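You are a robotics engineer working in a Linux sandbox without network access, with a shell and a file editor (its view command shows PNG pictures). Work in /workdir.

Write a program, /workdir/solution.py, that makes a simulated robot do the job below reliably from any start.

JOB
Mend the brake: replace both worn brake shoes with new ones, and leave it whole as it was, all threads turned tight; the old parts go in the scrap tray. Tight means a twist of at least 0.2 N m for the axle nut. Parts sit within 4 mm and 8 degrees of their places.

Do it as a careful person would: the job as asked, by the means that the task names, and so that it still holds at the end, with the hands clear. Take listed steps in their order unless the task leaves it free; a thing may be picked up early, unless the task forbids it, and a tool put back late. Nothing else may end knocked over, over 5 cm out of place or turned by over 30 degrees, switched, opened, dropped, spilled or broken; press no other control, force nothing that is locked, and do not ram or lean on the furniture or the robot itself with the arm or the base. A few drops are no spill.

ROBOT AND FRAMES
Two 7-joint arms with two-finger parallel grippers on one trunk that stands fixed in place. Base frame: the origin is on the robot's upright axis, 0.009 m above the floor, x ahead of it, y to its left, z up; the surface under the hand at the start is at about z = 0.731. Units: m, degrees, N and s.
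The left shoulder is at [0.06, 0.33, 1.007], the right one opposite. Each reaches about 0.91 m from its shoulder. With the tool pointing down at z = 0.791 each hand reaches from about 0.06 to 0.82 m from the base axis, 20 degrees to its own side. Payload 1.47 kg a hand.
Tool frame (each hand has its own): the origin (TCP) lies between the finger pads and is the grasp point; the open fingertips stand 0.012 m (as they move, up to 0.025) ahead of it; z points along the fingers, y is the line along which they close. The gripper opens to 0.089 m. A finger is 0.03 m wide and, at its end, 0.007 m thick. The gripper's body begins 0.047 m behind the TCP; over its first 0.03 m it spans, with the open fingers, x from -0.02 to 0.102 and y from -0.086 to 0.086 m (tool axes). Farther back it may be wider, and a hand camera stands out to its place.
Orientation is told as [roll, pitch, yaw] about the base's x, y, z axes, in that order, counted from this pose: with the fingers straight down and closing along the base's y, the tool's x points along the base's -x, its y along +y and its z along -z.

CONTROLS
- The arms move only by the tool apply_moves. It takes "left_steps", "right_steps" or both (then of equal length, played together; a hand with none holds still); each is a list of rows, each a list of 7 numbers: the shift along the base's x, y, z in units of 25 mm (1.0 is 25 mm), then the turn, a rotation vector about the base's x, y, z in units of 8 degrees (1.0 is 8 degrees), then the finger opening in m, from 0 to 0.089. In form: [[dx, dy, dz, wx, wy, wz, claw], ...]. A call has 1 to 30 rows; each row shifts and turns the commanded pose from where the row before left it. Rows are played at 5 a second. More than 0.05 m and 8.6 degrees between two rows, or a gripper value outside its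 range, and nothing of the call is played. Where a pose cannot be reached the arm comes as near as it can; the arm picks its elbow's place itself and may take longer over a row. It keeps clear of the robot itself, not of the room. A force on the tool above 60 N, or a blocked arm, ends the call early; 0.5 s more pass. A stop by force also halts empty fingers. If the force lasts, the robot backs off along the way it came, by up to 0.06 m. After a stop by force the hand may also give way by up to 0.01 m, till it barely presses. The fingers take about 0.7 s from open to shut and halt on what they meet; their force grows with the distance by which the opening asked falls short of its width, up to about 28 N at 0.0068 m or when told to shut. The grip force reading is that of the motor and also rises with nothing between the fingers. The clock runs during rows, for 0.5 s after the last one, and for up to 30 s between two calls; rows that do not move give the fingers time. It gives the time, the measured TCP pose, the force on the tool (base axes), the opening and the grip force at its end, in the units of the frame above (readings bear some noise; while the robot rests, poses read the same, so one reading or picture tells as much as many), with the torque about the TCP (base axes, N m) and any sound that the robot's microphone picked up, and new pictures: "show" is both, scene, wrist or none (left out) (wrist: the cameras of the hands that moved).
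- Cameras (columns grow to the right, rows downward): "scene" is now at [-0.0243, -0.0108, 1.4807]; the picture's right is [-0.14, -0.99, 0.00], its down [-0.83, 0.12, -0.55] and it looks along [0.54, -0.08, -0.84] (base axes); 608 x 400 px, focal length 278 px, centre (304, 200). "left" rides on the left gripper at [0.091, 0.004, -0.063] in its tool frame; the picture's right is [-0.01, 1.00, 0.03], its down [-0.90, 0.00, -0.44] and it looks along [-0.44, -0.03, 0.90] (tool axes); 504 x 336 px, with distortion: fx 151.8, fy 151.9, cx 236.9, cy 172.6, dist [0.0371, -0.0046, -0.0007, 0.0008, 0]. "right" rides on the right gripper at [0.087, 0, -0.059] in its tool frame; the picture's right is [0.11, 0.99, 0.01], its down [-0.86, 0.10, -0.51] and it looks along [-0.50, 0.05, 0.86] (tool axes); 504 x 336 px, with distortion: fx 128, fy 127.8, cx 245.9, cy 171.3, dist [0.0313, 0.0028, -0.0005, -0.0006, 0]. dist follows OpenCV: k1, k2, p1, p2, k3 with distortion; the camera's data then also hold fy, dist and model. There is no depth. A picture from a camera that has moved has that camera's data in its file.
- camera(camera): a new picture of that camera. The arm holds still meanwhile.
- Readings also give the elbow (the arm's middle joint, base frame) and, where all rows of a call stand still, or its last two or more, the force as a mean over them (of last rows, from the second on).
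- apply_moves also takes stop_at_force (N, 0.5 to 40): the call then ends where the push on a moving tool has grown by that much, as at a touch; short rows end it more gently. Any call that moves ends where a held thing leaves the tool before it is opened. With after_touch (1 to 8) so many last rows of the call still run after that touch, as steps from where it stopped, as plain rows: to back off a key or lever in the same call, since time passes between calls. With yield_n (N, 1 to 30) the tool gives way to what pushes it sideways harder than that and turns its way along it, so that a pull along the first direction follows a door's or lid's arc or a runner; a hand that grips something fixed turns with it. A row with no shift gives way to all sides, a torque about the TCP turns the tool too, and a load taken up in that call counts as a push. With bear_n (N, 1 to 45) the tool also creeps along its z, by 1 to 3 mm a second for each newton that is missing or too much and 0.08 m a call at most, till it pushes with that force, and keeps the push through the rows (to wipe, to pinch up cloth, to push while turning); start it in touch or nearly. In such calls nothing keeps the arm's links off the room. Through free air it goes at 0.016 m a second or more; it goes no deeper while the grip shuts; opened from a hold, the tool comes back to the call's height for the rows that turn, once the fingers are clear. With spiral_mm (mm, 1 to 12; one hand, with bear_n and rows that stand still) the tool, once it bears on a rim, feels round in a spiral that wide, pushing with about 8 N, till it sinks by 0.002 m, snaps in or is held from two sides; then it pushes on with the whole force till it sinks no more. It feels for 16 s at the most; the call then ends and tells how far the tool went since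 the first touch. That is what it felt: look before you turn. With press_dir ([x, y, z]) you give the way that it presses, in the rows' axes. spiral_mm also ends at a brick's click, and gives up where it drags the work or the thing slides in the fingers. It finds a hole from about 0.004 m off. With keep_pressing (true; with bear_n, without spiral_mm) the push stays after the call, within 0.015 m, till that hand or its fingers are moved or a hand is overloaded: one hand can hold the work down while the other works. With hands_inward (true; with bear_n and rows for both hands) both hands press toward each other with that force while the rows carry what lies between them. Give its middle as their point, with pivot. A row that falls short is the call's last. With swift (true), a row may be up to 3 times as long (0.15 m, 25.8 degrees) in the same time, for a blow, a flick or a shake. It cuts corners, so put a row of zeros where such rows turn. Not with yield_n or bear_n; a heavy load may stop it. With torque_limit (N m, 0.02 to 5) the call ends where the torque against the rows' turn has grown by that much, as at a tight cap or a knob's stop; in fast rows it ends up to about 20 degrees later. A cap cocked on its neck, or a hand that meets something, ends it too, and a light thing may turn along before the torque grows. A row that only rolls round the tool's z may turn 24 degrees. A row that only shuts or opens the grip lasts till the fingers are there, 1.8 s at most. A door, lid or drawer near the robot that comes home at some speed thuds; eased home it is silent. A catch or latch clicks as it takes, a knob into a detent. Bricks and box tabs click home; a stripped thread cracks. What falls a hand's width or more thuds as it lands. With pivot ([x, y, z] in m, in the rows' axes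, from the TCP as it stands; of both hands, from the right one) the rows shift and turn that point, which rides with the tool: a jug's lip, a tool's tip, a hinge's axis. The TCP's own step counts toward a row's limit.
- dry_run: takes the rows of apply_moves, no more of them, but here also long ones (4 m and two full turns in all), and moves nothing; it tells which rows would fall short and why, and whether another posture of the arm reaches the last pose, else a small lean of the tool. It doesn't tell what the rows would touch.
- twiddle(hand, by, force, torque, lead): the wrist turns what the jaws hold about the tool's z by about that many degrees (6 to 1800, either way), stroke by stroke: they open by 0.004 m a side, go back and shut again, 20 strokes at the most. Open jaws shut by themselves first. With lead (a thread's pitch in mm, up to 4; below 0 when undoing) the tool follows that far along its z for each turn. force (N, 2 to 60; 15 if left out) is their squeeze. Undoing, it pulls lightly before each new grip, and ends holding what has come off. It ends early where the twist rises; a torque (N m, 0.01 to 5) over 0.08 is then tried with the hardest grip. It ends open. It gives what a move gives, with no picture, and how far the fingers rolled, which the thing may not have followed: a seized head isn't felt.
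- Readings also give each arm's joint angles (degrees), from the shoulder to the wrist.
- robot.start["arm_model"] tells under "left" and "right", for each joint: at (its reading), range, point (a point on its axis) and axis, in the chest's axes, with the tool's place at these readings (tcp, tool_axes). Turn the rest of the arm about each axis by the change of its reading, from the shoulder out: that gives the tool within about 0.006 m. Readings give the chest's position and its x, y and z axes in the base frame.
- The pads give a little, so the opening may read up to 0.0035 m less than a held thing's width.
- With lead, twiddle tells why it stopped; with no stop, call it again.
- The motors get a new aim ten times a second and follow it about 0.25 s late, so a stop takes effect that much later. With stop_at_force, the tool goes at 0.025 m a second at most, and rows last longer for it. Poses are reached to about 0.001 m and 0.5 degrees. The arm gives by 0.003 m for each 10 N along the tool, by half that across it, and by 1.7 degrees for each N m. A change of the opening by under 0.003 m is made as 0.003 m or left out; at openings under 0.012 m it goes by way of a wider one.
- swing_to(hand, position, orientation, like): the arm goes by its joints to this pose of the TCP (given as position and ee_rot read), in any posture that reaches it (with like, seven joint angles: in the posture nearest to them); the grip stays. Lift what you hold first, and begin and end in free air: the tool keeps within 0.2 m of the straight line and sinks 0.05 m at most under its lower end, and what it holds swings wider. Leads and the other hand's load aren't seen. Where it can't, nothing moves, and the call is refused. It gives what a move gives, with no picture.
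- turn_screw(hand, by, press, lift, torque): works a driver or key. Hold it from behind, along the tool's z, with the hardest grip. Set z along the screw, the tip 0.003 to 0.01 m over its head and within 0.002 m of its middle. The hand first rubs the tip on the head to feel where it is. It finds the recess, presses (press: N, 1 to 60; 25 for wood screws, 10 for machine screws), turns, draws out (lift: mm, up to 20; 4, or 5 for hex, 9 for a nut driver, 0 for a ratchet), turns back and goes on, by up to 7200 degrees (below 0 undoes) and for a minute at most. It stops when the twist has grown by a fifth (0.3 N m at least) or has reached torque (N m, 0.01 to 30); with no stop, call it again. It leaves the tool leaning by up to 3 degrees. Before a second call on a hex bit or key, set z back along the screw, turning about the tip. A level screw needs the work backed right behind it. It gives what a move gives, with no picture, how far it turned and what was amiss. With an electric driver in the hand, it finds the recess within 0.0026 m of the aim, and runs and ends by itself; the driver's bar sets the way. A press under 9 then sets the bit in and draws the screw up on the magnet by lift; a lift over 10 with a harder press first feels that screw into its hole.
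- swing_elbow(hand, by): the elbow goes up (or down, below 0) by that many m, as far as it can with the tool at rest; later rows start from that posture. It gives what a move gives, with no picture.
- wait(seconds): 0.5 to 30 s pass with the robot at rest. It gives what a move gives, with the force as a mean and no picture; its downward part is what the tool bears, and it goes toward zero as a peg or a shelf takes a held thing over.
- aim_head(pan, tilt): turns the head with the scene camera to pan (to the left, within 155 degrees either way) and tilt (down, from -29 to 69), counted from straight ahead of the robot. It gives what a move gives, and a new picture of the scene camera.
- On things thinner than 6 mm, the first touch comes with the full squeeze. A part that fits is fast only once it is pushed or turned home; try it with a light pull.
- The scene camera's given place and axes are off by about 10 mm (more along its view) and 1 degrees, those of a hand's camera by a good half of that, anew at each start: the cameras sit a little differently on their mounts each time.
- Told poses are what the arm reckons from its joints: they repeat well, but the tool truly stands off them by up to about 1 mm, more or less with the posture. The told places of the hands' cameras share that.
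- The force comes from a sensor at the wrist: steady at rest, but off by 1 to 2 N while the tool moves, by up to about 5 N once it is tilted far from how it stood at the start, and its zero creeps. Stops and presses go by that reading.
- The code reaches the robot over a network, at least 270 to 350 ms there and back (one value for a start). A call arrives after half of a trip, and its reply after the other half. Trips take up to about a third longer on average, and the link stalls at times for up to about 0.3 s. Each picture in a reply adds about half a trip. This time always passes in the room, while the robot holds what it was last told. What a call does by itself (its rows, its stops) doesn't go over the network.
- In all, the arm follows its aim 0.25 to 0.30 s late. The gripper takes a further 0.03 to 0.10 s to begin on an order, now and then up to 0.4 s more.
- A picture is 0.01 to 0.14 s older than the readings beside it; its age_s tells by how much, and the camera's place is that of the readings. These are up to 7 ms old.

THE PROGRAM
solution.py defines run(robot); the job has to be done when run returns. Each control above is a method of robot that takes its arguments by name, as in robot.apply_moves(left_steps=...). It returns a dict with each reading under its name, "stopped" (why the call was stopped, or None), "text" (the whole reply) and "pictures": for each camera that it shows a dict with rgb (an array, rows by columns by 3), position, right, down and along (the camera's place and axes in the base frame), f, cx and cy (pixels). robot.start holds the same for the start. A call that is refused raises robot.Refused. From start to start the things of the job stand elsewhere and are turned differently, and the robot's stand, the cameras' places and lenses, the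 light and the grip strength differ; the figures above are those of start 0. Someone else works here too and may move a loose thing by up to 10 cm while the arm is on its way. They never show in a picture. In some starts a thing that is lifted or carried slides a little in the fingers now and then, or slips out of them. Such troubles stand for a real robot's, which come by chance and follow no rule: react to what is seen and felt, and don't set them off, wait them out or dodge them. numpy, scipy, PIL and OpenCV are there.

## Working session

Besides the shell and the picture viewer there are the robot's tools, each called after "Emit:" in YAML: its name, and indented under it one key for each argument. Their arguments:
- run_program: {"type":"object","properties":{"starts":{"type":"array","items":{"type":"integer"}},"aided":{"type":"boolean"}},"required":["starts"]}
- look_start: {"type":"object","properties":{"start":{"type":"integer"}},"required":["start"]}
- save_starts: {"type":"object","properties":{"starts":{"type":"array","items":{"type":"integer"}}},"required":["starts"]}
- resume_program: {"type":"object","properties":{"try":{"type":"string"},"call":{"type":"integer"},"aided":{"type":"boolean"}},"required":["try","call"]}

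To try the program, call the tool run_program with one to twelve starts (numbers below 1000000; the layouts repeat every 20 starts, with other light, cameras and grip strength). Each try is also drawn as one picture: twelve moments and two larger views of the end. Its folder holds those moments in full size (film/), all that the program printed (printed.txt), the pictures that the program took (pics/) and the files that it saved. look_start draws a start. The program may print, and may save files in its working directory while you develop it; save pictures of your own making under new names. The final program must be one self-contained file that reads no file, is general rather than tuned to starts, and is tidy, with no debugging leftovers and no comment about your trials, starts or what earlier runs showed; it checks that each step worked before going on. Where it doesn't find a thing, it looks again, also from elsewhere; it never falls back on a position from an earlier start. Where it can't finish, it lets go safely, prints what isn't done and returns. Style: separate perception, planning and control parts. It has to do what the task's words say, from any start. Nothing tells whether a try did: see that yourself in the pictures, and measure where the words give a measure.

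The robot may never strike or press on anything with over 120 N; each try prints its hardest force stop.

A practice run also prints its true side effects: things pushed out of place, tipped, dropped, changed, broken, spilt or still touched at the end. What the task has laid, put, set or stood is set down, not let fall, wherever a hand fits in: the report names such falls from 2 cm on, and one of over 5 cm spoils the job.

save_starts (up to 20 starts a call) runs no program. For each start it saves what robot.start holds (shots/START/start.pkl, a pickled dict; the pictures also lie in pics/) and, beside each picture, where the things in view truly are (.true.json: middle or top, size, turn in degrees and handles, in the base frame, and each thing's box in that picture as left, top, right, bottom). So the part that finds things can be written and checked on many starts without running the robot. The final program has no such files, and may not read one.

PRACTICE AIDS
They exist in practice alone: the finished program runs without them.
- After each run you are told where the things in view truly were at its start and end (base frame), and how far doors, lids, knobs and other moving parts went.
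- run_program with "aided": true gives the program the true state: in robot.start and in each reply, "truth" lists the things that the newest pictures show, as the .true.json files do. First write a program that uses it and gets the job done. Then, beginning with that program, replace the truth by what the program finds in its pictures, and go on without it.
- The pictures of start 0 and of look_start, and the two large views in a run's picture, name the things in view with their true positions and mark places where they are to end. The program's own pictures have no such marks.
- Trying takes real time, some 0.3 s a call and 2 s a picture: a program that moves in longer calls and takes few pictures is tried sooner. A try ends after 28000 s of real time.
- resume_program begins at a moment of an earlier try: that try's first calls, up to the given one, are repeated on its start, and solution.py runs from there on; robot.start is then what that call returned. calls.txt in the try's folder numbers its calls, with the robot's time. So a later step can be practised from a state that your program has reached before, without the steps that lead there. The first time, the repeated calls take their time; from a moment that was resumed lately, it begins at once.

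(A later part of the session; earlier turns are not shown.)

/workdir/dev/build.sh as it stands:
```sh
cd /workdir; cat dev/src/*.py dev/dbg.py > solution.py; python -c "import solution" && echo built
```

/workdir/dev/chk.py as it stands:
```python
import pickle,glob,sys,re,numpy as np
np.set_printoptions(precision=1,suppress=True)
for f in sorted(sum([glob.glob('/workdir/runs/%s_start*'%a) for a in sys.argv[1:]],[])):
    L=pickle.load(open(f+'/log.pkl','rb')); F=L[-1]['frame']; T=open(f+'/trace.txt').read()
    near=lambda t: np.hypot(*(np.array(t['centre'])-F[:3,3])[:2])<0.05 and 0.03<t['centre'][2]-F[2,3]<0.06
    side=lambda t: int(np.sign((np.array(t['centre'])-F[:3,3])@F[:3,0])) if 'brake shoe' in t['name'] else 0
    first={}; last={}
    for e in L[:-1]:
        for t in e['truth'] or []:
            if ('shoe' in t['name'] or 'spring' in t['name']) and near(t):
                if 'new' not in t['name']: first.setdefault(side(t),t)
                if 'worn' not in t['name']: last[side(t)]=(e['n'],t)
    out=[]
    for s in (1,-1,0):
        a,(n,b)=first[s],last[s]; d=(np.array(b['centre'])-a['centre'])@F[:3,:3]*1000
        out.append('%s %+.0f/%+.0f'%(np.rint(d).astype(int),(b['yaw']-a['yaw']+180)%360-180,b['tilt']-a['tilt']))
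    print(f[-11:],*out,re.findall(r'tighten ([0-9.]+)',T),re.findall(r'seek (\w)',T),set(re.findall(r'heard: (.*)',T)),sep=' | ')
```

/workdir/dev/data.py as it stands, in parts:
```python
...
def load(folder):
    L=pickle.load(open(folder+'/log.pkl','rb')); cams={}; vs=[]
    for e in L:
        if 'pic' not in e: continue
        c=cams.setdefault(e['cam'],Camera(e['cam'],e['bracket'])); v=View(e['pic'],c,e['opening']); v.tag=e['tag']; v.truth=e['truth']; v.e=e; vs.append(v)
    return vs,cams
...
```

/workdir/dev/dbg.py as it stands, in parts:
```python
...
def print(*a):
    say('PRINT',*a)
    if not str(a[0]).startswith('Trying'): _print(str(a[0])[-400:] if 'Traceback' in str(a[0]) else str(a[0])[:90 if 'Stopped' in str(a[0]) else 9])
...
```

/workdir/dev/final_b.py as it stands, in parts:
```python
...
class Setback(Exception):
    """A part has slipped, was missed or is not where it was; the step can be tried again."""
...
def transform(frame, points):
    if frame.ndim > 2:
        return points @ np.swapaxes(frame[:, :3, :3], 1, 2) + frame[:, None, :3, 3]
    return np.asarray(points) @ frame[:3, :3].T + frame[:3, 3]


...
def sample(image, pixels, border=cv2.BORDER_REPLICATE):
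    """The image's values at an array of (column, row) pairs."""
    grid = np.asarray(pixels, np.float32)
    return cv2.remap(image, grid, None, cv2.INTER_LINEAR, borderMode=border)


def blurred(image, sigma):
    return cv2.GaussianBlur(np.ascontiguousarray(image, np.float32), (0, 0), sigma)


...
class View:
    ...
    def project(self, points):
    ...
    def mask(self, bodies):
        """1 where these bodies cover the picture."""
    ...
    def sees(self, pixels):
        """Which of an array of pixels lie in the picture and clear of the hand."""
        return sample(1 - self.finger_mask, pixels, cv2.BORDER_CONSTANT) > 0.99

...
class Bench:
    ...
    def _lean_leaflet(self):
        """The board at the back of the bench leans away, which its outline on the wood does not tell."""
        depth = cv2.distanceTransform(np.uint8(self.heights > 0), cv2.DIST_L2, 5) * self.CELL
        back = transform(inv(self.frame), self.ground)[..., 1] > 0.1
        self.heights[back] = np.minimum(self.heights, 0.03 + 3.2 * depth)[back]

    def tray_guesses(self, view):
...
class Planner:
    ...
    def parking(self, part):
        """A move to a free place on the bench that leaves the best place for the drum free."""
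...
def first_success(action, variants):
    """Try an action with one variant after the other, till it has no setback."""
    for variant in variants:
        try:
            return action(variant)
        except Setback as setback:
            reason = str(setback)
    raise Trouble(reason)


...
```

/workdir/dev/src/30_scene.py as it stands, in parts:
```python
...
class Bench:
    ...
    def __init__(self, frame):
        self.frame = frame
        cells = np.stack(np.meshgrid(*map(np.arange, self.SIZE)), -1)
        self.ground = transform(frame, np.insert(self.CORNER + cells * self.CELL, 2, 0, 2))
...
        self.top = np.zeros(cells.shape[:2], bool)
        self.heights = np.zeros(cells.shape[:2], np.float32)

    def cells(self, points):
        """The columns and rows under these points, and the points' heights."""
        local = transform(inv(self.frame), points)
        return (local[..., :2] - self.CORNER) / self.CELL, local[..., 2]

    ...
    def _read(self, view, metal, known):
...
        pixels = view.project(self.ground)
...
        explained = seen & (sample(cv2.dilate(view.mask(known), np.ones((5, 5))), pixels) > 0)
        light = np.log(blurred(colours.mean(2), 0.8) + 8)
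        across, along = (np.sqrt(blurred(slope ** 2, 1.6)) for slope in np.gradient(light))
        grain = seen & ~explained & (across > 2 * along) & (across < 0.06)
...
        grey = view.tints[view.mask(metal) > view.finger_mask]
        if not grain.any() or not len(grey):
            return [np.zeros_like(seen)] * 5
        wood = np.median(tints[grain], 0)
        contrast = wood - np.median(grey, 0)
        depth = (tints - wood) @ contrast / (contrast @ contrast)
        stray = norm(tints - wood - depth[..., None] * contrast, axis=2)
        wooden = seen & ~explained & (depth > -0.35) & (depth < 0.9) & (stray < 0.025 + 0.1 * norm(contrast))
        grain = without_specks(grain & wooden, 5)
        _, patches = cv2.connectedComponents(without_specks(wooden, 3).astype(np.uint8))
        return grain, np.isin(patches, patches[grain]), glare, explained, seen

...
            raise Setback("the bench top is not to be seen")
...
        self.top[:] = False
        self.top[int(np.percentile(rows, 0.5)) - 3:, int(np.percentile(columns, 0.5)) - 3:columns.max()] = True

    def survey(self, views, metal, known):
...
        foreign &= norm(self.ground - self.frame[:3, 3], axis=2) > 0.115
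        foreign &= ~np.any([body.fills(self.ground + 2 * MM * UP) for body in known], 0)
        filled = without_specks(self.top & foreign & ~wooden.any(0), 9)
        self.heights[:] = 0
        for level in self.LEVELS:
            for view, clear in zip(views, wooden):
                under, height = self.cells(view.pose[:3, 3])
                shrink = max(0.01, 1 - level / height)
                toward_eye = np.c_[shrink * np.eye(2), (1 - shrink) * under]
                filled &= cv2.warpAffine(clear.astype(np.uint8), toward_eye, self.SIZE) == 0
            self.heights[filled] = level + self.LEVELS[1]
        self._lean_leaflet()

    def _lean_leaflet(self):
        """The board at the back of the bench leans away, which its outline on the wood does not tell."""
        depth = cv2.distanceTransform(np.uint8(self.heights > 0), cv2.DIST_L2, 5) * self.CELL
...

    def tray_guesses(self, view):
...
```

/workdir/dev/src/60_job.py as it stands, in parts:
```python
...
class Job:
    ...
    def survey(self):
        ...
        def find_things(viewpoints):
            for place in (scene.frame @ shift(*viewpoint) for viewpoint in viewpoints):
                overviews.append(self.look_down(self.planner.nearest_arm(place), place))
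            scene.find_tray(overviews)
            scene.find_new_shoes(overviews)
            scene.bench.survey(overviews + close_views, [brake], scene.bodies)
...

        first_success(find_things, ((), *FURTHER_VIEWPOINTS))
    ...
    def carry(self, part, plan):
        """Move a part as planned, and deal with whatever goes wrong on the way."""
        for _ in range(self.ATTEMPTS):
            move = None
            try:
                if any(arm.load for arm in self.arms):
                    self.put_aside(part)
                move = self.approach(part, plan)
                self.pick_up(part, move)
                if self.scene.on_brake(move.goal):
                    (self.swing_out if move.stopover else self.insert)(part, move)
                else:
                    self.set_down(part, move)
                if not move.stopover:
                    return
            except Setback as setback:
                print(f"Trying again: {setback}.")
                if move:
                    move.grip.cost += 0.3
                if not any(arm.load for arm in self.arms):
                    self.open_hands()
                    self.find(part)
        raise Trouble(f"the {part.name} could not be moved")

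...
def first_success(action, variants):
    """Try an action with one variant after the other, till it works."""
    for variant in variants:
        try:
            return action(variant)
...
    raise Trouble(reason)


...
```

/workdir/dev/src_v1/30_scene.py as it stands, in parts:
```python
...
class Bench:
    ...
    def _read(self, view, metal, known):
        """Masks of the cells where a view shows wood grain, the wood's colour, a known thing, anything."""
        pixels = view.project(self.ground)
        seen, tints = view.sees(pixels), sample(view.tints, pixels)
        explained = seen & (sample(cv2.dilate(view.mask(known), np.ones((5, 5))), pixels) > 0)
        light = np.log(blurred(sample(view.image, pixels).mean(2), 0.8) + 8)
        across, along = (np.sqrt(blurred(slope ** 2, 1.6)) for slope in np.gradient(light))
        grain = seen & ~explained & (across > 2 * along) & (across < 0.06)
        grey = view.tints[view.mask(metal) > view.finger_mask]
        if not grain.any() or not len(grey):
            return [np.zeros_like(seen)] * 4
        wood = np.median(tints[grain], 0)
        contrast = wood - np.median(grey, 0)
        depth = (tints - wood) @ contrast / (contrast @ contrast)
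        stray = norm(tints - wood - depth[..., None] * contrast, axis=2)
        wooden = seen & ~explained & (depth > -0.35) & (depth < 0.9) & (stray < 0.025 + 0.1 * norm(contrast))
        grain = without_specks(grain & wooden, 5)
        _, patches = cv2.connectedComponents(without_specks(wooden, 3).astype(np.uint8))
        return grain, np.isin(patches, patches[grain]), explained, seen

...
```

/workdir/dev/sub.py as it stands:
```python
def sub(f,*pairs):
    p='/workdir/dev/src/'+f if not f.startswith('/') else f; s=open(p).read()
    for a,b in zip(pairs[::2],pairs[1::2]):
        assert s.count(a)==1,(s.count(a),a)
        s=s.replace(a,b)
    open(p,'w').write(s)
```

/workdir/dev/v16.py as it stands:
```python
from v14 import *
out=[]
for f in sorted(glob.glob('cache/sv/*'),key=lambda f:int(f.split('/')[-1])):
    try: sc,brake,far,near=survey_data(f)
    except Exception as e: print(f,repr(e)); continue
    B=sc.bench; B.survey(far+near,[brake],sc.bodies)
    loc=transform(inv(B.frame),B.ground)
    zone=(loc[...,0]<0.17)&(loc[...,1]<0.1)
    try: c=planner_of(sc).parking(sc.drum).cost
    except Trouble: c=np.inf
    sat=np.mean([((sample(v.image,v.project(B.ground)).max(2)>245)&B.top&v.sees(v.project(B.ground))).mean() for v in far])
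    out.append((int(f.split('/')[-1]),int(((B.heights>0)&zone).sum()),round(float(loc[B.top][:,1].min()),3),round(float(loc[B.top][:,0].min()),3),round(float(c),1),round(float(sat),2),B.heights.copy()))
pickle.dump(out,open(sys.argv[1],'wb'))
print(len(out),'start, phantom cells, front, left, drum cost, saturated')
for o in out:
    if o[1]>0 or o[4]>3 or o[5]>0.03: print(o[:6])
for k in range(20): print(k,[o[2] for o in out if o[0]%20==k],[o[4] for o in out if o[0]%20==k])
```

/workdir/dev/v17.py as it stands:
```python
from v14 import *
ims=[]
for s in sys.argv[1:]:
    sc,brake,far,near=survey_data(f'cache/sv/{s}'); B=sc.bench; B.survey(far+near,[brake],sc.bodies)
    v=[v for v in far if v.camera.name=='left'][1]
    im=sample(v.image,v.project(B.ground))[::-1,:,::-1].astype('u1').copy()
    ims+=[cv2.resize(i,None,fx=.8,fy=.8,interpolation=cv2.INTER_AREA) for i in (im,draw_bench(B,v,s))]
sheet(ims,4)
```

View /workdir/dev/m.png

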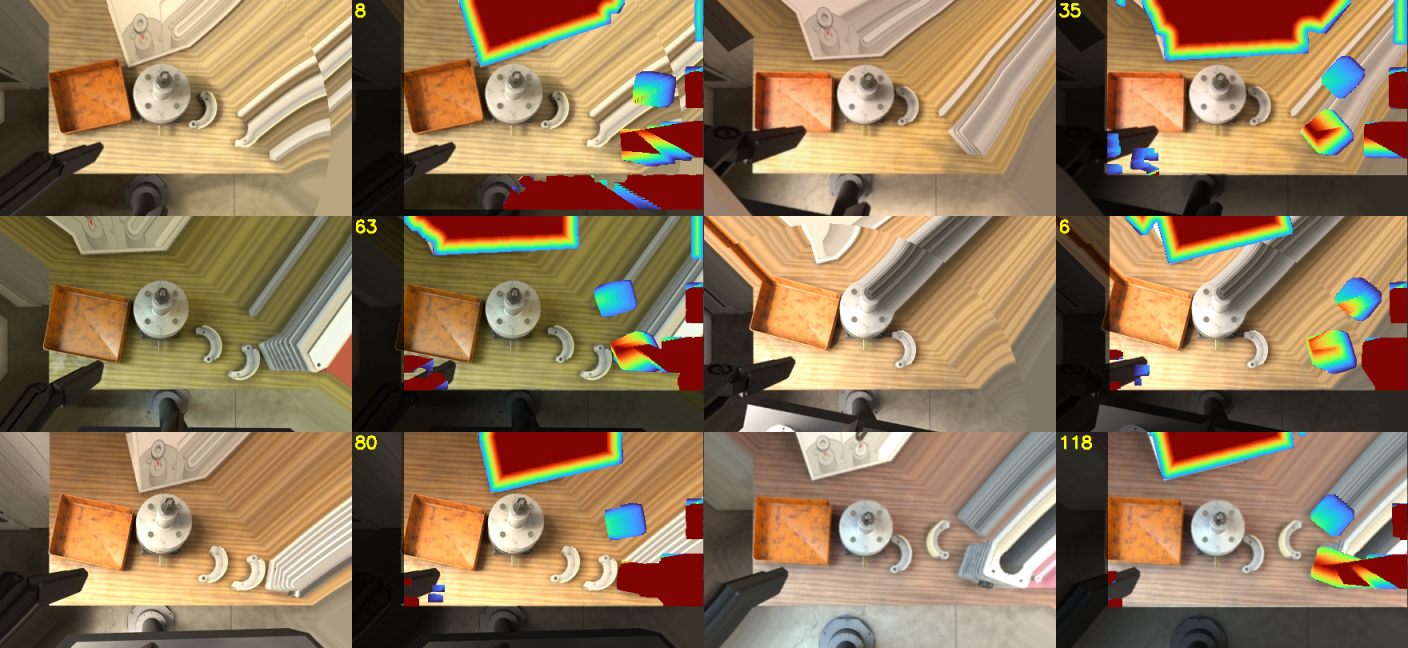

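```bash
cd /workdir/dev; grep -c "glare" src/30_scene.py; python - <<'E'
from sub import sub
sub('30_scene.py','''        self.top = np.zeros(cells.shape[:2], bool)
''','''        self.back = self.CORNER[1] + cells[..., 1] * self.CELL > 0.1
        self.top = np.zeros(cells.shape[:2], bool)
''','''        """Masks of the cells where a view shows wood grain, the wood's colour, a known thing, anything."""
        pixels = view.project(self.ground)
        seen, tints = view.sees(pixels), sample(view.tints, pixels)
''','''        """Masks of the cells where a view shows wood grain, the wood's colour, glare, a known thing, anything."""
        pixels = view.project(self.ground)
        seen, colours, tints = view.sees(pixels), sample(view.image, pixels), sample(view.tints, pixels)
''','''np.log(blurred(sample(view.image, pixels).mean(2), 0.8) + 8)''','''np.log(blurred(colours.mean(2), 0.8) + 8)''',
'''        grey = view.tints[view.mask(metal) > view.finger_mask]
''','''        glare = seen & ~explained & (blurred(colours.max(2), 1.6) > 235) & (along < 0.012) & (across < 0.06)
        grey = view.tints[view.mask(metal) > view.finger_mask]
''','''[np.zeros_like(seen)] * 4''','''[np.zeros_like(seen)] * 5''',
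'''np.isin(patches, patches[grain]), explained, seen''','''np.isin(patches, patches[grain]), glare, explained, seen''',
'''    def survey(self, views, metal, known):
        grain, wooden, explained, seen = np.swapaxes([self._read(view, metal, known) for view in views], 0, 1)
        rows, columns = np.nonzero(grain.sum(0) > 1)
        if len(rows) < 2000:
            raise Setback("the bench top is not to be seen")
        self.top[:] = False
        self.top[int(np.percentile(rows, 0.5)) - 3:, int(np.percentile(columns, 0.5)) - 3:columns.max()] = True
        foreign = (seen & ~explained).any(0) | ~seen.any(0)
''','''    def _find_top(self, grain, covered):
        """The bench reaches as far as the largest stretch of grain, which may go on under what covers it."""
        if grain.sum() < 2000:
            raise Setback("the bench top is not to be seen")
        _, stretches = cv2.connectedComponents(cv2.dilate(np.uint8(grain | covered), np.ones((5, 5))))
        rows, columns = np.nonzero(grain & (stretches == np.bincount(stretches[grain]).argmax()))
        self.top[:] = False
        self.top[int(np.percentile(rows, 0.5)) - 3:, int(np.percentile(columns, 0.5)) - 3:columns.max()] = True

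    def survey(self, views, metal, known):
        grain, wooden, glare, explained, seen = np.swapaxes([self._read(view, metal, known) for view in views], 0, 1)
        washed_out = (2 * glare.sum(0) > (seen & ~explained).sum(0)) & ~self.back
        self._find_top(grain.sum(0) > 1, washed_out | (explained.sum(0) > 1))
        foreign = ((seen & ~explained).any(0) | ~seen.any(0)) & ~washed_out
''','''        back = transform(inv(self.frame), self.ground)[..., 1] > 0.1
        self.heights[back] = np.minimum(self.heights, 0.03 + 3.2 * depth)[back]
''','''        self.heights[self.back] = np.minimum(self.heights, 0.03 + 3.2 * depth)[self.back]
''')
sub('60_job.py','''            scene.bench.survey(overviews + close_views, [brake], scene.bodies)
''','''            scene.bench.survey(overviews + close_views, [brake], scene.bodies)
            self.planner.parking(scene.drum)  # the views have to show room for the largest part
''','''        except Setback as setback:
            reason = str(setback)
''','''        except (Setback, Trouble) as failure:
            reason = str(failure)
''','till it has no setback."""','till it works."""')
E
python v16.py cache/new_maps.pkl | head -24; python - <<'E'
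import pickle,numpy as np
A,B=(pickle.load(open(f'/workdir/dev/cache/{n}_maps.pkl','rb')) for n in ('old','new'))
print('edges',min(b[2] for b in B),max(b[2] for b in B),min(b[3] for b in B),max(b[3] for b in B),'worst cost',max(b[4] for b in B))
print('cells lost right of x=0.17',[(a[0],int(((a[6]>0)&(b[6]==0))[56:,268:].sum())) for a,b in zip(A,B) if ((a[6]>0)&(b[6]==0))[56:,268:].any()])
E
python v17.py 207 8 35 80
```

```text
0
90 start, phantom cells, front, left, drum cost, saturated
(4, 120, -0.228, -0.34, 0.9, 0.04)
(6, 0, -0.22, -0.333, 2.1, 0.07)
(8, 0, -0.223, -0.338, 1.4, 0.05)
(15, 195, -0.225, -0.338, 1.1, 0.08)
(34, 92, -0.222, -0.338, 1.3, 0.02)
(35, 0, -0.223, -0.34, 1.2, 0.09)
(46, 0, -0.223, -0.335, 2.1, 0.06)
(63, 1583, -0.22, -0.338, 1.4, 0.0)
(66, 0, -0.222, -0.338, 2.1, 0.05)
(67, 154, -0.22, -0.34, 1.9, 0.0)
(74, 0, -0.222, -0.34, 1.3, 0.04)
(80, 0, -0.22, -0.338, 0.6, 0.08)
(89, 243, -0.213, -0.34, 0.7, 0.05)
(118, 344, -0.222, -0.337, 2.4, 0.02)
(129, 0, -0.215, -0.34, 0.6, 0.04)
(207, 0, -0.217, -0.335, 2.1, 0.2)
0 [-0.223, -0.228, -0.222, -0.222, -0.22, -0.228] [0.6, 0.6, 0.6, 0.6, 0.6, 0.6]
1 [-0.223, -0.222, -0.222, -0.223, -0.223] [2.4, 2.4, 2.4, 2.4, 2.4]
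2 [-0.22, -0.223, -0.22, -0.215, -0.217, -0.22] [0.4, 0.4, 0.5, 0.5, 0.5, 0.4]
3 [-0.22, -0.225, -0.22, -0.223, -0.22] [1.4, 1.4, 1.4, 1.4, 1.4]
4 [-0.228, -0.223, -0.22, -0.223] [0.9, 1.0, 1.1, 1.0]
5 [-0.223, -0.22, -0.22, -0.223] [0.4, 0.4, 0.4, 0.4]
6 [-0.22, -0.223, -0.223, -0.222, -0.22] [2.1, 2.1, 2.1, 2.1, 2.0]
edges -0.228 -0.212 -0.343 -0.33 worst cost 2.4
cells lost right of x=0.17 [(8, 73), (17, 4266), (20, 803), (22, 7), (37, 3686), (39, 832), (42, 43), (65, 752), (77, 807), (89, 75), (91, 539), (119, 1), (121, 1)]
```

View /workdir/dev/m.png

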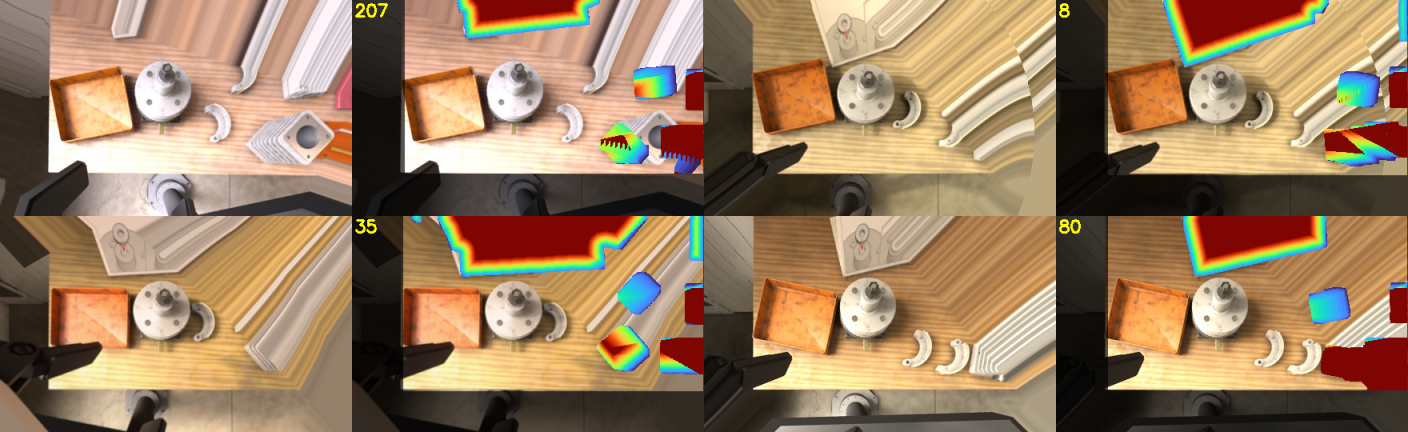

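```bash
cd /workdir/dev; python - <<'E'
from sub import sub
sub('30_scene.py','''        rows, columns = np.nonzero(grain & (stretches == np.bincount(stretches[grain]).argmax()))
        self.top[:] = False
        self.top[int(np.percentile(rows, 0.5)) - 3:, int(np.percentile(columns, 0.5)) - 3:columns.max()] = True
''','''        cells = np.argwhere(grain & (stretches == np.bincount(stretches[grain]).argmax()))
        front, left = (np.percentile(cells, 0.5, axis=0).astype(int) - 3).clip(0)
        self.top[:] = False
        self.top[front:, left:np.nonzero(grain)[1].max()] = True
''','"""The bench reaches as far as the largest stretch of grain, which may go on under what covers it."""',
'"""The bench begins with the largest stretch of grain, which may go on under what covers it."""')
E
python v16.py cache/new_maps.pkl | head -1; python - <<'E'
import pickle,numpy as np
A,B=(pickle.load(open(f'/workdir/dev/cache/{n}_maps.pkl','rb')) for n in ('old','new'))
print('edges',min(b[2] for b in B),max(b[2] for b in B),min(b[3] for b in B),max(b[3] for b in B),'worst cost',max(b[4] for b in B))
print('cells lost right of x=0.17',[(a[0],int(((a[6]>0)&(b[6]==0))[56:,268:].sum())) for a,b in zip(A,B) if ((a[6]>0)&(b[6]==0))[56:,268:].any()])
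E
awk 'length>120{print FILENAME":"FNR}' src/*.py; cd ..; bash dev/build.sh
```

```text
90 start, phantom cells, front, left, drum cost, saturated
edges -0.228 -0.212 -0.343 -0.33 worst cost 2.4
cells lost right of x=0.17 [(8, 73), (22, 7), (42, 43), (89, 75), (119, 1), (121, 1)]
built
```

Emit:
run_program:
  starts: [207,212,213,214,215,216,217,218,219,227,247,221]
  aided: true

```text
start 207: the program ran to its end; ended at 1177 s after 409 calls; force stops 0; side effects: none; picture: runs/047_start207/film.png
truly, at the start (base frame, m): new brake shoe middle [0.592, -0.2, 0.743], turned -106.0 degrees; new brake shoe middle [0.467, -0.095, 0.743], turned -89.0 degrees; ribbed alloy drum middle [0.564, 0.056, 0.796], turned -103.0 degrees; axle washer middle [0.564, 0.056, 0.829], turned -103.0 degrees; axle nut middle [0.564, 0.056, 0.84], turned 119.0 degrees; scrap top [0.586, 0.255, 0.735], turned -91.0 degrees; scrap tray middle [0.586, 0.255, 0.746], turned -91.0 degrees; cylinder barrel middle [0.372, -0.247, 0.769], turned -56.0 degrees
truly, at the end (base frame, m): ribbed alloy drum middle [0.564, 0.056, 0.796], turned -103.0 degrees; axle washer middle [0.564, 0.056, 0.829], turned -76.0 degrees; axle nut middle [0.564, 0.056, 0.837], turned 142.0 degrees; worn brake shoe middle [0.588, 0.296, 0.747], turned 94.0 degrees; worn brake shoe middle [0.584, 0.215, 0.747], turned 90.0 degrees; scrap top [0.586, 0.255, 0.735], turned -91.0 degrees; head washer middle [0.302, -0.493, 0.763], turned -103.0 degrees; spark plug middle [0.351, -0.504, 0.774], turned -103.0 degrees; head washer middle [0.312, -0.446, 0.763], turned -103.0 degrees; head washer middle [0.323, -0.4, 0.763], turned -103.0 degrees; reed valve middle [0.33, -0.598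, 0.753], turned -103.0 degrees; cylinder barrel middle [0.372, -0.247, 0.769], turned -56.0 degrees; cylinder head middle [0.536, -0.383, 0.753], turned -97.0 degrees
[333 888s] SETBACK the washer is not where it was
The brake

start 212: the program ran to its end; ended at 1590 s after 535 calls; force stops 0; side effects: none; picture: runs/047_start212/film.png
truly, at the start (base frame, m): new brake shoe middle [0.527, -0.206, 0.742], turned -107.0 degrees; new brake shoe middle [0.505, -0.109, 0.742], turned -81.0 degrees; ribbed alloy drum middle [0.449, 0.025, 0.794], turned -87.0 degrees; axle washer middle [0.449, 0.025, 0.826], turned -87.0 degrees; axle nut middle [0.449, 0.025, 0.837], turned -82.0 degrees; scrap top [0.434, 0.235, 0.735], turned -78.0 degrees; scrap tray middle [0.434, 0.235, 0.746], turned -78.0 degrees; cylinder barrel middle [0.356, -0.363, 0.769], turned -76.0 degrees
truly, at the end (base frame, m): ribbed alloy drum middle [0.45, 0.025, 0.794], turned -87.0 degrees; axle washer middle [0.449, 0.024, 0.826], turned -42.0 degrees; axle nut middle [0.449, 0.025, 0.834], turned -90.0 degrees; worn brake shoe middle [0.425, 0.286, 0.746], turned 95.0 degrees; worn brake shoe middle [0.447, 0.188, 0.746], turned -75.0 degrees; scrap top [0.434, 0.235, 0.735], turned -78.0 degrees; head washer middle [0.341, -0.479, 0.762], turned -87.0 degrees; head washer middle [0.344, -0.527, 0.762], turned -87.0 degrees; head washer middle [0.347, -0.575, 0.762], turned -87.0 degrees; spark plug middle [0.397, -0.572, 0.773], turned -87.0 degrees; cylinder barrel middle [0.356, -0.363, 0.769], turned -76.0 degrees; reed valve middle [0.402, -0.668, 0.753], turned -87.0 degrees
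[312 845s] SETBACK the new left shoe does not go into its place
[317 855s] SETBACK the new left shoe slipped out of the fingers
[460 1251s] SETBACK the washer slipped out of the fingers
The brake

start 213: the program ran to its end; ended at 1337 s after 413 calls; force stops 0; side effects: none; picture: runs/047_start213/film.png
truly, at the start (base frame, m): new brake shoe middle [0.438, -0.237, 0.754], turned 64.0 degrees; new brake shoe middle [0.605, -0.101, 0.754], turned -75.0 degrees; ribbed alloy drum middle [0.538, -0.002, 0.805], turned -82.0 degrees; axle washer middle [0.538, -0.002, 0.836], turned -82.0 degrees; axle nut middle [0.538, -0.002, 0.845], turned -98.0 degrees; scrap top [0.517, 0.199, 0.746], turned -73.0 degrees; scrap tray middle [0.517, 0.199, 0.756], turned -73.0 degrees; cylinder barrel middle [0.529, -0.363, 0.785], turned -112.0 degrees
truly, at the end (base frame, m): ribbed alloy drum middle [0.537, -0.003, 0.805], turned -82.0 degrees; axle washer middle [0.538, -0.002, 0.836], turned 38.0 degrees; axle nut middle [0.538, -0.002, 0.843], turned -179.0 degrees; worn brake shoe middle [0.528, 0.161, 0.758], turned -82.0 degrees; worn brake shoe middle [0.505, 0.249, 0.758], turned -70.0 degrees; scrap top [0.517, 0.199, 0.746], turned -73.0 degrees; head washer middle [0.472, -0.513, 0.774], turned -82.0 degrees; head washer middle [0.478, -0.561, 0.774], turned -82.0 degrees; head washer middle [0.485, -0.608, 0.774], turned -82.0 degrees; dowel pin middle [0.521, -0.506, 0.767], turned -82.0 degrees; dowel pin middle [0.528, -0.554, 0.767], turned -82.0 degrees; cylinder barrel middle [0.529, -0.363, 0.785], turned -112.0 degrees; spark plug middle [0.534, -0.602, 0.785], turned -82.0 degrees
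The brake

start 214: the program ran to its end; ended at 1590 s after 490 calls; force stops 0; side effects: none; picture: runs/047_start214/film.png
truly, at the start (base frame, m): new brake shoe middle [0.48, -0.248, 0.754], turned -90.0 degrees; new brake shoe middle [0.425, -0.14, 0.754], turned -68.0 degrees; ribbed alloy drum middle [0.452, 0.007, 0.809], turned -89.0 degrees; axle washer middle [0.452, 0.007, 0.842], turned -89.0 degrees; axle nut middle [0.452, 0.007, 0.852], turned -3.0 degrees; scrap top [0.441, 0.219, 0.746], turned -92.0 degrees; cylinder barrel middle [0.328, -0.385, 0.782], turned -85.0 degrees; cylinder head middle [0.484, -0.404, 0.764], turned -104.0 degrees; scrap tray middle [0.441, 0.219, 0.756], turned -92.0 degrees; dowel pin middle [0.373, -0.492, 0.766], turned -89.0 degrees; head washer middle [0.323, -0.492, 0.774], turned -89.0 degrees; dowel pin middle [0.374, -0.54, 0.766], turned -89.0 degrees
truly, at the end (base frame, m): ribbed alloy drum middle [0.451, 0.007, 0.809], turned -90.0 degrees; axle washer middle [0.451, 0.007, 0.842], turned -69.0 degrees; axle nut middle [0.452, 0.007, 0.85], turned -167.0 degrees; worn brake shoe middle [0.441, 0.27, 0.758], turned -89.0 degrees; worn brake shoe middle [0.438, 0.169, 0.758], turned 88.0 degrees; scrap top [0.441, 0.219, 0.746], turned -92.0 degrees; head washer middle [0.323, -0.492, 0.774], turned -89.0 degrees; head washer middle [0.324, -0.54, 0.774], turned -89.0 degrees; cylinder barrel middle [0.328, -0.385, 0.782], turned -85.0 degrees; head washer middle [0.325, -0.588, 0.774], turned -89.0 degrees; spark plug middle [0.375, -0.588, 0.785], turned -89.0 degrees; reed valve middle [0.377, -0.684, 0.764], turned -89.0 degrees; cylinder head middle [0.484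, -0.404, 0.764], turned -104.0 degrees
[118 452s] SETBACK something is in the way of the drum
[121 470s] SETBACK the drum slipped out of the fingers
[327 998s] SETBACK the new left shoe slipped out of the fingers
The brake

start 215: the program ran to its end; ended at 1188 s after 399 calls; force stops 0; side effects: none; picture: runs/047_start215/film.png
truly, at the start (base frame, m): new brake shoe middle [0.643, -0.228, 0.757], turned -69.0 degrees; new brake shoe middle [0.593, -0.114, 0.757], turned -72.0 degrees; ribbed alloy drum middle [0.581, 0.011, 0.811], turned -79.0 degrees; axle washer middle [0.581, 0.011, 0.845], turned -79.0 degrees; axle nut middle [0.581, 0.011, 0.855], turned -137.0 degrees; scrap top [0.537, 0.211, 0.749], turned -80.0 degrees; scrap tray middle [0.537, 0.211, 0.758], turned -80.0 degrees; cylinder barrel middle [0.554, -0.34, 0.786], turned -38.0 degrees
truly, at the end (base frame, m): ribbed alloy drum middle [0.581, 0.01, 0.811], turned -80.0 degrees; axle washer middle [0.581, 0.011, 0.845], turned -80.0 degrees; axle nut middle [0.581, 0.011, 0.852], turned 17.0 degrees; worn brake shoe middle [0.527, 0.26, 0.761], turned -76.0 degrees; worn brake shoe middle [0.544, 0.161, 0.761], turned 102.0 degrees; scrap top [0.537, 0.211, 0.749], turned -80.0 degrees; head washer middle [0.539, -0.503, 0.777], turned -79.0 degrees; head washer middle [0.548, -0.55, 0.777], turned -79.0 degrees; head washer middle [0.557, -0.598, 0.777], turned -79.0 degrees; cylinder barrel middle [0.554, -0.34, 0.786], turned -38.0 degrees; dowel pin middle [0.588, -0.494, 0.769], turned -79.0 degrees; dowel pin middle [0.597, -0.541, 0.769], turned -79.0 degrees
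The brake

start 216: the program ran to its end; ended at 1237 s after 411 calls; force stops 0; side effects: none; picture: runs/047_start216/film.png
truly, at the start (base frame, m): new brake shoe middle [0.589, -0.192, 0.759], turned 100.0 degrees; new brake shoe middle [0.631, -0.068, 0.759], turned -67.0 degrees; ribbed alloy drum middle [0.559, 0.043, 0.81], turned -75.0 degrees; axle washer middle [0.559, 0.043, 0.842], turned -75.0 degrees; axle nut middle [0.559, 0.043, 0.851], turned -53.0 degrees; scrap top [0.511, 0.245, 0.752], turned -72.0 degrees; scrap tray middle [0.511, 0.245, 0.763], turned -72.0 degrees; cylinder barrel middle [0.552, -0.332, 0.789], turned -93.0 degrees
truly, at the end (base frame, m): ribbed alloy drum middle [0.559, 0.044, 0.81], turned -76.0 degrees; axle washer middle [0.559, 0.043, 0.842], turned -45.0 degrees; axle nut middle [0.559, 0.043, 0.849], turned -55.0 degrees; worn brake shoe middle [0.528, 0.198, 0.763], turned 106.0 degrees; worn brake shoe middle [0.497, 0.283, 0.763], turned 102.0 degrees; scrap top [0.511, 0.245, 0.752], turned -72.0 degrees; head washer middle [0.553, -0.472, 0.779], turned -75.0 degrees; head washer middle [0.565, -0.518, 0.779], turned -75.0 degrees; head washer middle [0.577, -0.565, 0.779], turned -75.0 degrees; cylinder barrel middle [0.552, -0.332, 0.789], turned -93.0 degrees
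The brake

start 217: the program ran to its end; ended at 1258 s after 400 calls; force stops 0; side effects: none; picture: runs/047_start217/film.png
truly, at the start (base frame, m): new brake shoe middle [0.435, -0.191, 0.75], turned -20.0 degrees; new brake shoe middle [0.532, -0.079, 0.75], turned -105.0 degrees; ribbed alloy drum middle [0.51, 0.09, 0.801], turned -81.0 degrees; axle washer middle [0.51, 0.09, 0.832], turned -81.0 degrees; axle nut middle [0.51, 0.09, 0.842], turned 62.0 degrees; scrap top [0.492, 0.29, 0.742], turned -73.0 degrees; scrap tray middle [0.492, 0.29, 0.752], turned -73.0 degrees; cylinder barrel middle [0.5, -0.308, 0.777], turned -80.0 degrees; cylinder head middle [0.664, -0.278, 0.761], turned -124.0 degrees; brake leaflet middle [0.764, 0.035, 0.87], turned -88.0 degrees; head washer middle [0.454, -0.422, 0.77], turned -81.0 degrees; dowel pin middle [0.503, -0.414, 0.763], turned -81.0 degrees; head washer middle [0.461, -0.469, 0.77], turned -81.0 degrees; dowel pin middle [0.511, -0.462, 0.763], turned -81.0 degrees
truly, at the end (base frame, m): ribbed alloy drum middle [0.51, 0.09, 0.801], turned -81.0 degrees; axle washer middle [0.51, 0.09, 0.832], turned 69.0 degrees; axle nut middle [0.51, 0.09, 0.84], turned 34.0 degrees; worn brake shoe middle [0.475, 0.338, 0.754], turned -78.0 degrees; worn brake shoe middle [0.506, 0.253, 0.754], turned -68.0 degrees; scrap top [0.492, 0.29, 0.742], turned -73.0 degrees; head washer middle [0.461, -0.469, 0.77], turned -81.0 degrees; head washer middle [0.454, -0.422, 0.77], turned -81.0 degrees; head washer middle [0.469, -0.517, 0.77], turned -81.0 degrees; spark plug middle [0.518, -0.509, 0.781], turned -81.0 degrees; dowel pin middle [0.511, -0.462, 0.763], turned -81.0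 degrees; dowel pin middle [0.503, -0.414, 0.763], turned -81.0 degrees; cylinder barrel middle [0.5, -0.308, 0.777], turned -80.0 degrees; reed valve middle [0.533, -0.604, 0.761], turned -81.0 degrees; scrap tray middle [0.492, 0.29, 0.752], turned -73.0 degrees
The brake

start 218: the program ran to its end; ended at 1747 s after 583 calls; force stops 0; side effects: none; picture: runs/047_start218/film.png
truly, at the start (base frame, m): new brake shoe middle [0.683, -0.215, 0.743], turned 95.0 degrees; new brake shoe middle [0.623, -0.106, 0.743], turned -80.0 degrees; ribbed alloy drum middle [0.667, 0.01, 0.798], turned -81.0 degrees; axle washer middle [0.667, 0.01, 0.832], turned -81.0 degrees; axle nut middle [0.667, 0.01, 0.842], turned 108.0 degrees; scrap top [0.638, 0.222, 0.736], turned -84.0 degrees; scrap tray middle [0.638, 0.222, 0.746], turned -84.0 degrees
truly, at the end (base frame, m): ribbed alloy drum middle [0.668, 0.009, 0.798], turned -82.0 degrees; axle washer middle [0.667, 0.01, 0.831], turned 120.0 degrees; axle nut middle [0.667, 0.01, 0.839], turned 103.0 degrees; worn brake shoe middle [0.64, 0.274, 0.747], turned -92.0 degrees; worn brake shoe middle [0.642, 0.173, 0.747], turned 97.0 degrees; scrap top [0.638, 0.222, 0.736], turned -84.0 degrees
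[101 406s] SETBACK the washer slipped out of the fingers
[240 705s] SETBACK the worn right shoe slipped out of the fingers
[267 786s] SETBACK the fingers met something beside the worn right shoe
[309 892s] SETBACK the worn right shoe slipped out of the fingers
[332 964s] SETBACK the worn right shoe slipped out of the fingers
The brake

start 219: the program ran to its end; ended at 1213 s after 381 calls; force stops 0; side effects: none; picture: runs/047_start219/film.png
truly, at the start (base frame, m): new brake shoe middle [0.605, -0.21, 0.756], turned 179.0 degrees; new brake shoe middle [0.439, -0.125, 0.756], turned -74.0 degrees; ribbed alloy drum middle [0.531, 0.028, 0.807], turned -86.0 degrees; axle washer middle [0.531, 0.028, 0.839], turned -86.0 degrees; axle nut middle [0.531, 0.028, 0.848], turned -96.0 degrees; scrap top [0.485, 0.238, 0.749], turned -69.0 degrees; scrap tray middle [0.485, 0.238, 0.759], turned -69.0 degrees; cylinder barrel middle [0.494, -0.367, 0.784], turned -69.0 degrees; brake leaflet middle [0.76, 0.067, 0.88], turned -88.0 degrees
truly, at the end (base frame, m): ribbed alloy drum middle [0.531, 0.029, 0.807], turned -86.0 degrees; axle washer middle [0.531, 0.028, 0.839], turned -56.0 degrees; axle nut middle [0.531, 0.028, 0.847], turned 171.0 degrees; worn brake shoe middle [0.473, 0.276, 0.76], turned 112.0 degrees; worn brake shoe middle [0.498, 0.201, 0.76], turned 106.0 degrees; scrap top [0.485, 0.238, 0.749], turned -69.0 degrees; head washer middle [0.431, -0.477, 0.776], turned -86.0 degrees; head washer middle [0.435, -0.525, 0.776], turned -86.0 degrees; head washer middle [0.438, -0.573, 0.776], turned -86.0 degrees; dowel pin middle [0.481, -0.474, 0.769], turned -86.0 degrees; dowel pin middle [0.485, -0.522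, 0.769], turned -86.0 degrees; spark plug middle [0.488, -0.569, 0.787], turned -86.0 degrees; cylinder barrel middle [0.494, -0.367, 0.784], turned -69.0 degrees; reed valve middle [0.495, -0.665, 0.767], turned -86.0 degrees
The brake

start 227: the program ran to its end; ended at 1162 s after 387 calls; force stops 0; side effects: none; picture: runs/047_start227/film.png
truly, at the start (base frame, m): new brake shoe middle [0.592, -0.2, 0.743], turned -106.0 degrees; new brake shoe middle [0.467, -0.095, 0.743], turned -89.0 degrees; ribbed alloy drum middle [0.564, 0.056, 0.796], turned -103.0 degrees; axle washer middle [0.564, 0.056, 0.829], turned -103.0 degrees; axle nut middle [0.564, 0.056, 0.84], turned 119.0 degrees; scrap top [0.586, 0.255, 0.735], turned -91.0 degrees; cylinder barrel middle [0.372, -0.247, 0.769], turned -56.0 degrees; head washer middle [0.323, -0.4, 0.763], turned -103.0 degrees; dowel pin middle [0.372, -0.41, 0.755], turned -103.0 degrees; cylinder head middle [0.536, -0.383, 0.753], turned -97.0 degrees; head washer middle [0.312, -0.446, 0.763], turned -103.0 degrees; dowel pin middle [0.361, -0.457, 0.755], turned -103.0 degrees; spark plug middle [0.351, -0.504, 0.774], turned -103.0 degrees; head washer middle [0.302, -0.493, 0.763], turned -103.0 degrees
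truly, at the end (base frame, m): ribbed alloy drum middle [0.564, 0.056, 0.796], turned -103.0 degrees; axle washer middle [0.564, 0.056, 0.829], turned -73.0 degrees; axle nut middle [0.564, 0.056, 0.837], turned -160.0 degrees; worn brake shoe middle [0.589, 0.295, 0.747], turned 80.0 degrees; worn brake shoe middle [0.584, 0.215, 0.747], turned 90.0 degrees; scrap top [0.586, 0.255, 0.735], turned -91.0 degrees; head washer middle [0.302, -0.493, 0.763], turned -103.0 degrees; spark plug middle [0.351, -0.504, 0.774], turned -103.0 degrees; head washer middle [0.312, -0.446, 0.763], turned -103.0 degrees; head washer middle [0.323, -0.4, 0.763], turned -103.0 degrees; reed valve middle [0.33, -0.598, 0.753], turned -103.0 degrees; cylinder barrel middle [0.372, -0.247, 0.769], turned -56.0 degrees; cylinder head middle [0.536, -0.383, 0.753], turned -97.0 degrees
The brake

start 247: the program ran to its end; ended at 1155 s after 385 calls; force stops 0; side effects: none; picture: runs/047_start247/film.png
truly, at the start (base frame, m): new brake shoe middle [0.592, -0.2, 0.743], turned -106.0 degrees; new brake shoe middle [0.467, -0.095, 0.743], turned -89.0 degrees; ribbed alloy drum middle [0.564, 0.056, 0.796], turned -103.0 degrees; axle washer middle [0.564, 0.056, 0.829], turned -103.0 degrees; axle nut middle [0.564, 0.056, 0.84], turned 119.0 degrees; scrap top [0.586, 0.255, 0.735], turned -91.0 degrees; scrap tray middle [0.586, 0.255, 0.746], turned -91.0 degrees; cylinder barrel middle [0.372, -0.247, 0.769], turned -56.0 degrees; head washer middle [0.323, -0.4, 0.763], turned -103.0 degrees
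truly, at the end (base frame, m): ribbed alloy drum middle [0.564, 0.056, 0.796], turned -103.0 degrees; axle washer middle [0.564, 0.056, 0.829], turned -103.0 degrees; axle nut middle [0.564, 0.056, 0.837], turned 141.0 degrees; worn brake shoe middle [0.587, 0.296, 0.747], turned 94.0 degrees; worn brake shoe middle [0.584, 0.216, 0.747], turned 91.0 degrees; scrap top [0.586, 0.255, 0.735], turned -91.0 degrees; head washer middle [0.302, -0.493, 0.763], turned -103.0 degrees; spark plug middle [0.351, -0.504, 0.774], turned -103.0 degrees; head washer middle [0.312, -0.446, 0.763], turned -103.0 degrees; head washer middle [0.323, -0.4, 0.763], turned -103.0 degrees; dowel pin middle [0.372, -0.41, 0.755], turned -103.0 degrees; reed valve middle [0.33, -0.598, 0.753], turned -103.0 degrees; cylinder barrel middle [0.372, -0.247, 0.769], turned -56.0 degrees; cylinder head middle [0.536, -0.383, 0.753], turned -97.0 degrees
The brake

start 221: the program ran to its end; ended at 1331 s after 417 calls; force stops 0; side effects: none; picture: runs/047_start221/film.png
truly, at the start (base frame, m): new brake shoe middle [0.562, -0.286, 0.756], turned -84.0 degrees; new brake shoe middle [0.393, -0.12, 0.756], turned -82.0 degrees; ribbed alloy drum middle [0.508, -0.027, 0.81], turned -95.0 degrees; axle washer middle [0.508, -0.027, 0.844], turned -95.0 degrees; axle nut middle [0.508, -0.027, 0.854], turned 36.0 degrees; scrap top [0.519, 0.182, 0.748], turned -109.0 degrees; cylinder barrel middle [0.379, -0.347, 0.784], turned -92.0 degrees; scrap tray middle [0.519, 0.182, 0.759], turned -109.0 degrees
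truly, at the end (base frame, m): ribbed alloy drum middle [0.508, -0.027, 0.81], turned -95.0 degrees; axle washer middle [0.508, -0.026, 0.844], turned -95.0 degrees; axle nut middle [0.508, -0.027, 0.852], turned -56.0 degrees; worn brake shoe middle [0.534, 0.231, 0.76], turned -109.0 degrees; worn brake shoe middle [0.508, 0.145, 0.76], turned -113.0 degrees; scrap top [0.519, 0.182, 0.748], turned -109.0 degrees; head washer middle [0.326, -0.509, 0.776], turned -95.0 degrees; head washer middle [0.321, -0.557, 0.776], turned -95.0 degrees; head washer middle [0.317, -0.605, 0.776], turned -95.0 degrees; spark plug middle [0.367, -0.609, 0.787], turned -95.0 degrees; cylinder barrel middle [0.379, -0.347, 0.784], turned -92.0 degrees; cylinder head middle [0.503, -0.462, 0.766], turned -115.0 degrees; reed valve middle [0.358, -0.705, 0.766], turned -95.0 degrees
[231 674s] SETBACK the new right shoe is not where it was
The brake
```

```bash
cd /workdir; ls; ls dev/src; wc -l dev/src/*; ls runs | tail -15; cd dev; python chk.py 047 2>&1 | tail -40
```

```text
dev
pics
runs
shots
solution.py
start0
00_head.py
10_shapes.py
20_vision.py
30_scene.py
40_planning.py
50_control.py
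60_job.py
    85 dev/src/00_head.py
   229 dev/src/10_shapes.py
   428 dev/src/20_vision.py
   437 dev/src/30_scene.py
   401 dev/src/40_planning.py
   166 dev/src/50_control.py
   381 dev/src/60_job.py
  2127 total
045_start210
045_start211
046_start207
047_start207
047_start212
047_start213
047_start214
047_start215
047_start216
047_start217
047_start218
047_start219
047_start221
047_start227
047_start247
47_start207 | [1 1 0] +1/+0 | [1 0 0] +1/+0 | [ 0 -1  0] +2/+0 | ['0.39'] | ['T'] | set()
47_start212 | [-1  0  0] +0/+0 | [0 0 0] +0/+0 | [0 0 0] +0/+0 | ['0.45'] | ['T'] | set()
47_start213 | [0 0 0] +0/+0 | [0 0 0] +0/+0 | [0 0 0] +0/+0 | ['0.40'] | ['T'] | set()
47_start214 | [0 1 0] +0/+0 | [0 1 0] +0/+0 | [0 1 0] +0/+0 | ['0.31'] | ['T'] | set()
47_start215 | [-1  0  0] +0/+0 | [0 0 0] +0/+0 | [-1  0  0] +0/+0 | ['0.36'] | ['T'] | set()
47_start216 | [-1  0  0] +0/+0 | [0 0 0] +0/+0 | [0 0 0] -1/+0 | ['0.39'] | ['T'] | set()
47_start217 | [0 0 0] +0/+0 | [1 0 0] +0/+0 | [-1  0  0] +0/+0 | ['0.36'] | ['T'] | set()
47_start218 | [-1  0  0] +0/+0 | [1 0 0] +0/+0 | [0 1 0] +0/+0 | ['0.32'] | ['T'] | set()
47_start219 | [-1  1  0] +0/+0 | [0 0 0] +0/+0 | [ 0 -1  0] +0/+0 | ['0.30'] | ['T'] | set()
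47_start221 | [1 1 0] +0/+0 | [1 0 0] +0/+0 | [1 1 0] +0/+0 | ['0.42'] | ['T'] | set()
47_start227 | [0 1 0] +0/+0 | [1 0 0] +0/+0 | [0 0 0] +0/+0 | ['0.31'] | ['T'] | set()
47_start247 | [0 1 0] +0/+0 | [1 0 0] +0/+0 | [0 0 0] +1/+0 | ['0.31'] | ['T'] | set()
```

```bash
cd /workdir; ls runs/047_start212; for s in 212 214 218; do echo "== $s"; cat runs/047_start$s/printed.txt | cut -c1-200 | head -30; done
```

```text
calls.txt
film
film.png
log.pkl
moves.txt
pics
printed.txt
solution.py
trace.txt
== 212
[312 845s] SETBACK the new left shoe does not go into its place
[317 855s] SETBACK the new left shoe slipped out of the fingers
[460 1251s] SETBACK the washer slipped out of the fingers
The brake
== 214
[118 452s] SETBACK something is in the way of the drum
[121 470s] SETBACK the drum slipped out of the fingers
[327 998s] SETBACK the new left shoe slipped out of the fingers
The brake
== 218
[101 406s] SETBACK the washer slipped out of the fingers
[240 705s] SETBACK the worn right shoe slipped out of the fingers
[267 786s] SETBACK the fingers met something beside the worn right shoe
[309 892s] SETBACK the worn right shoe slipped out of the fingers
[332 964s] SETBACK the worn right shoe slipped out of the fingers
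The brake
```

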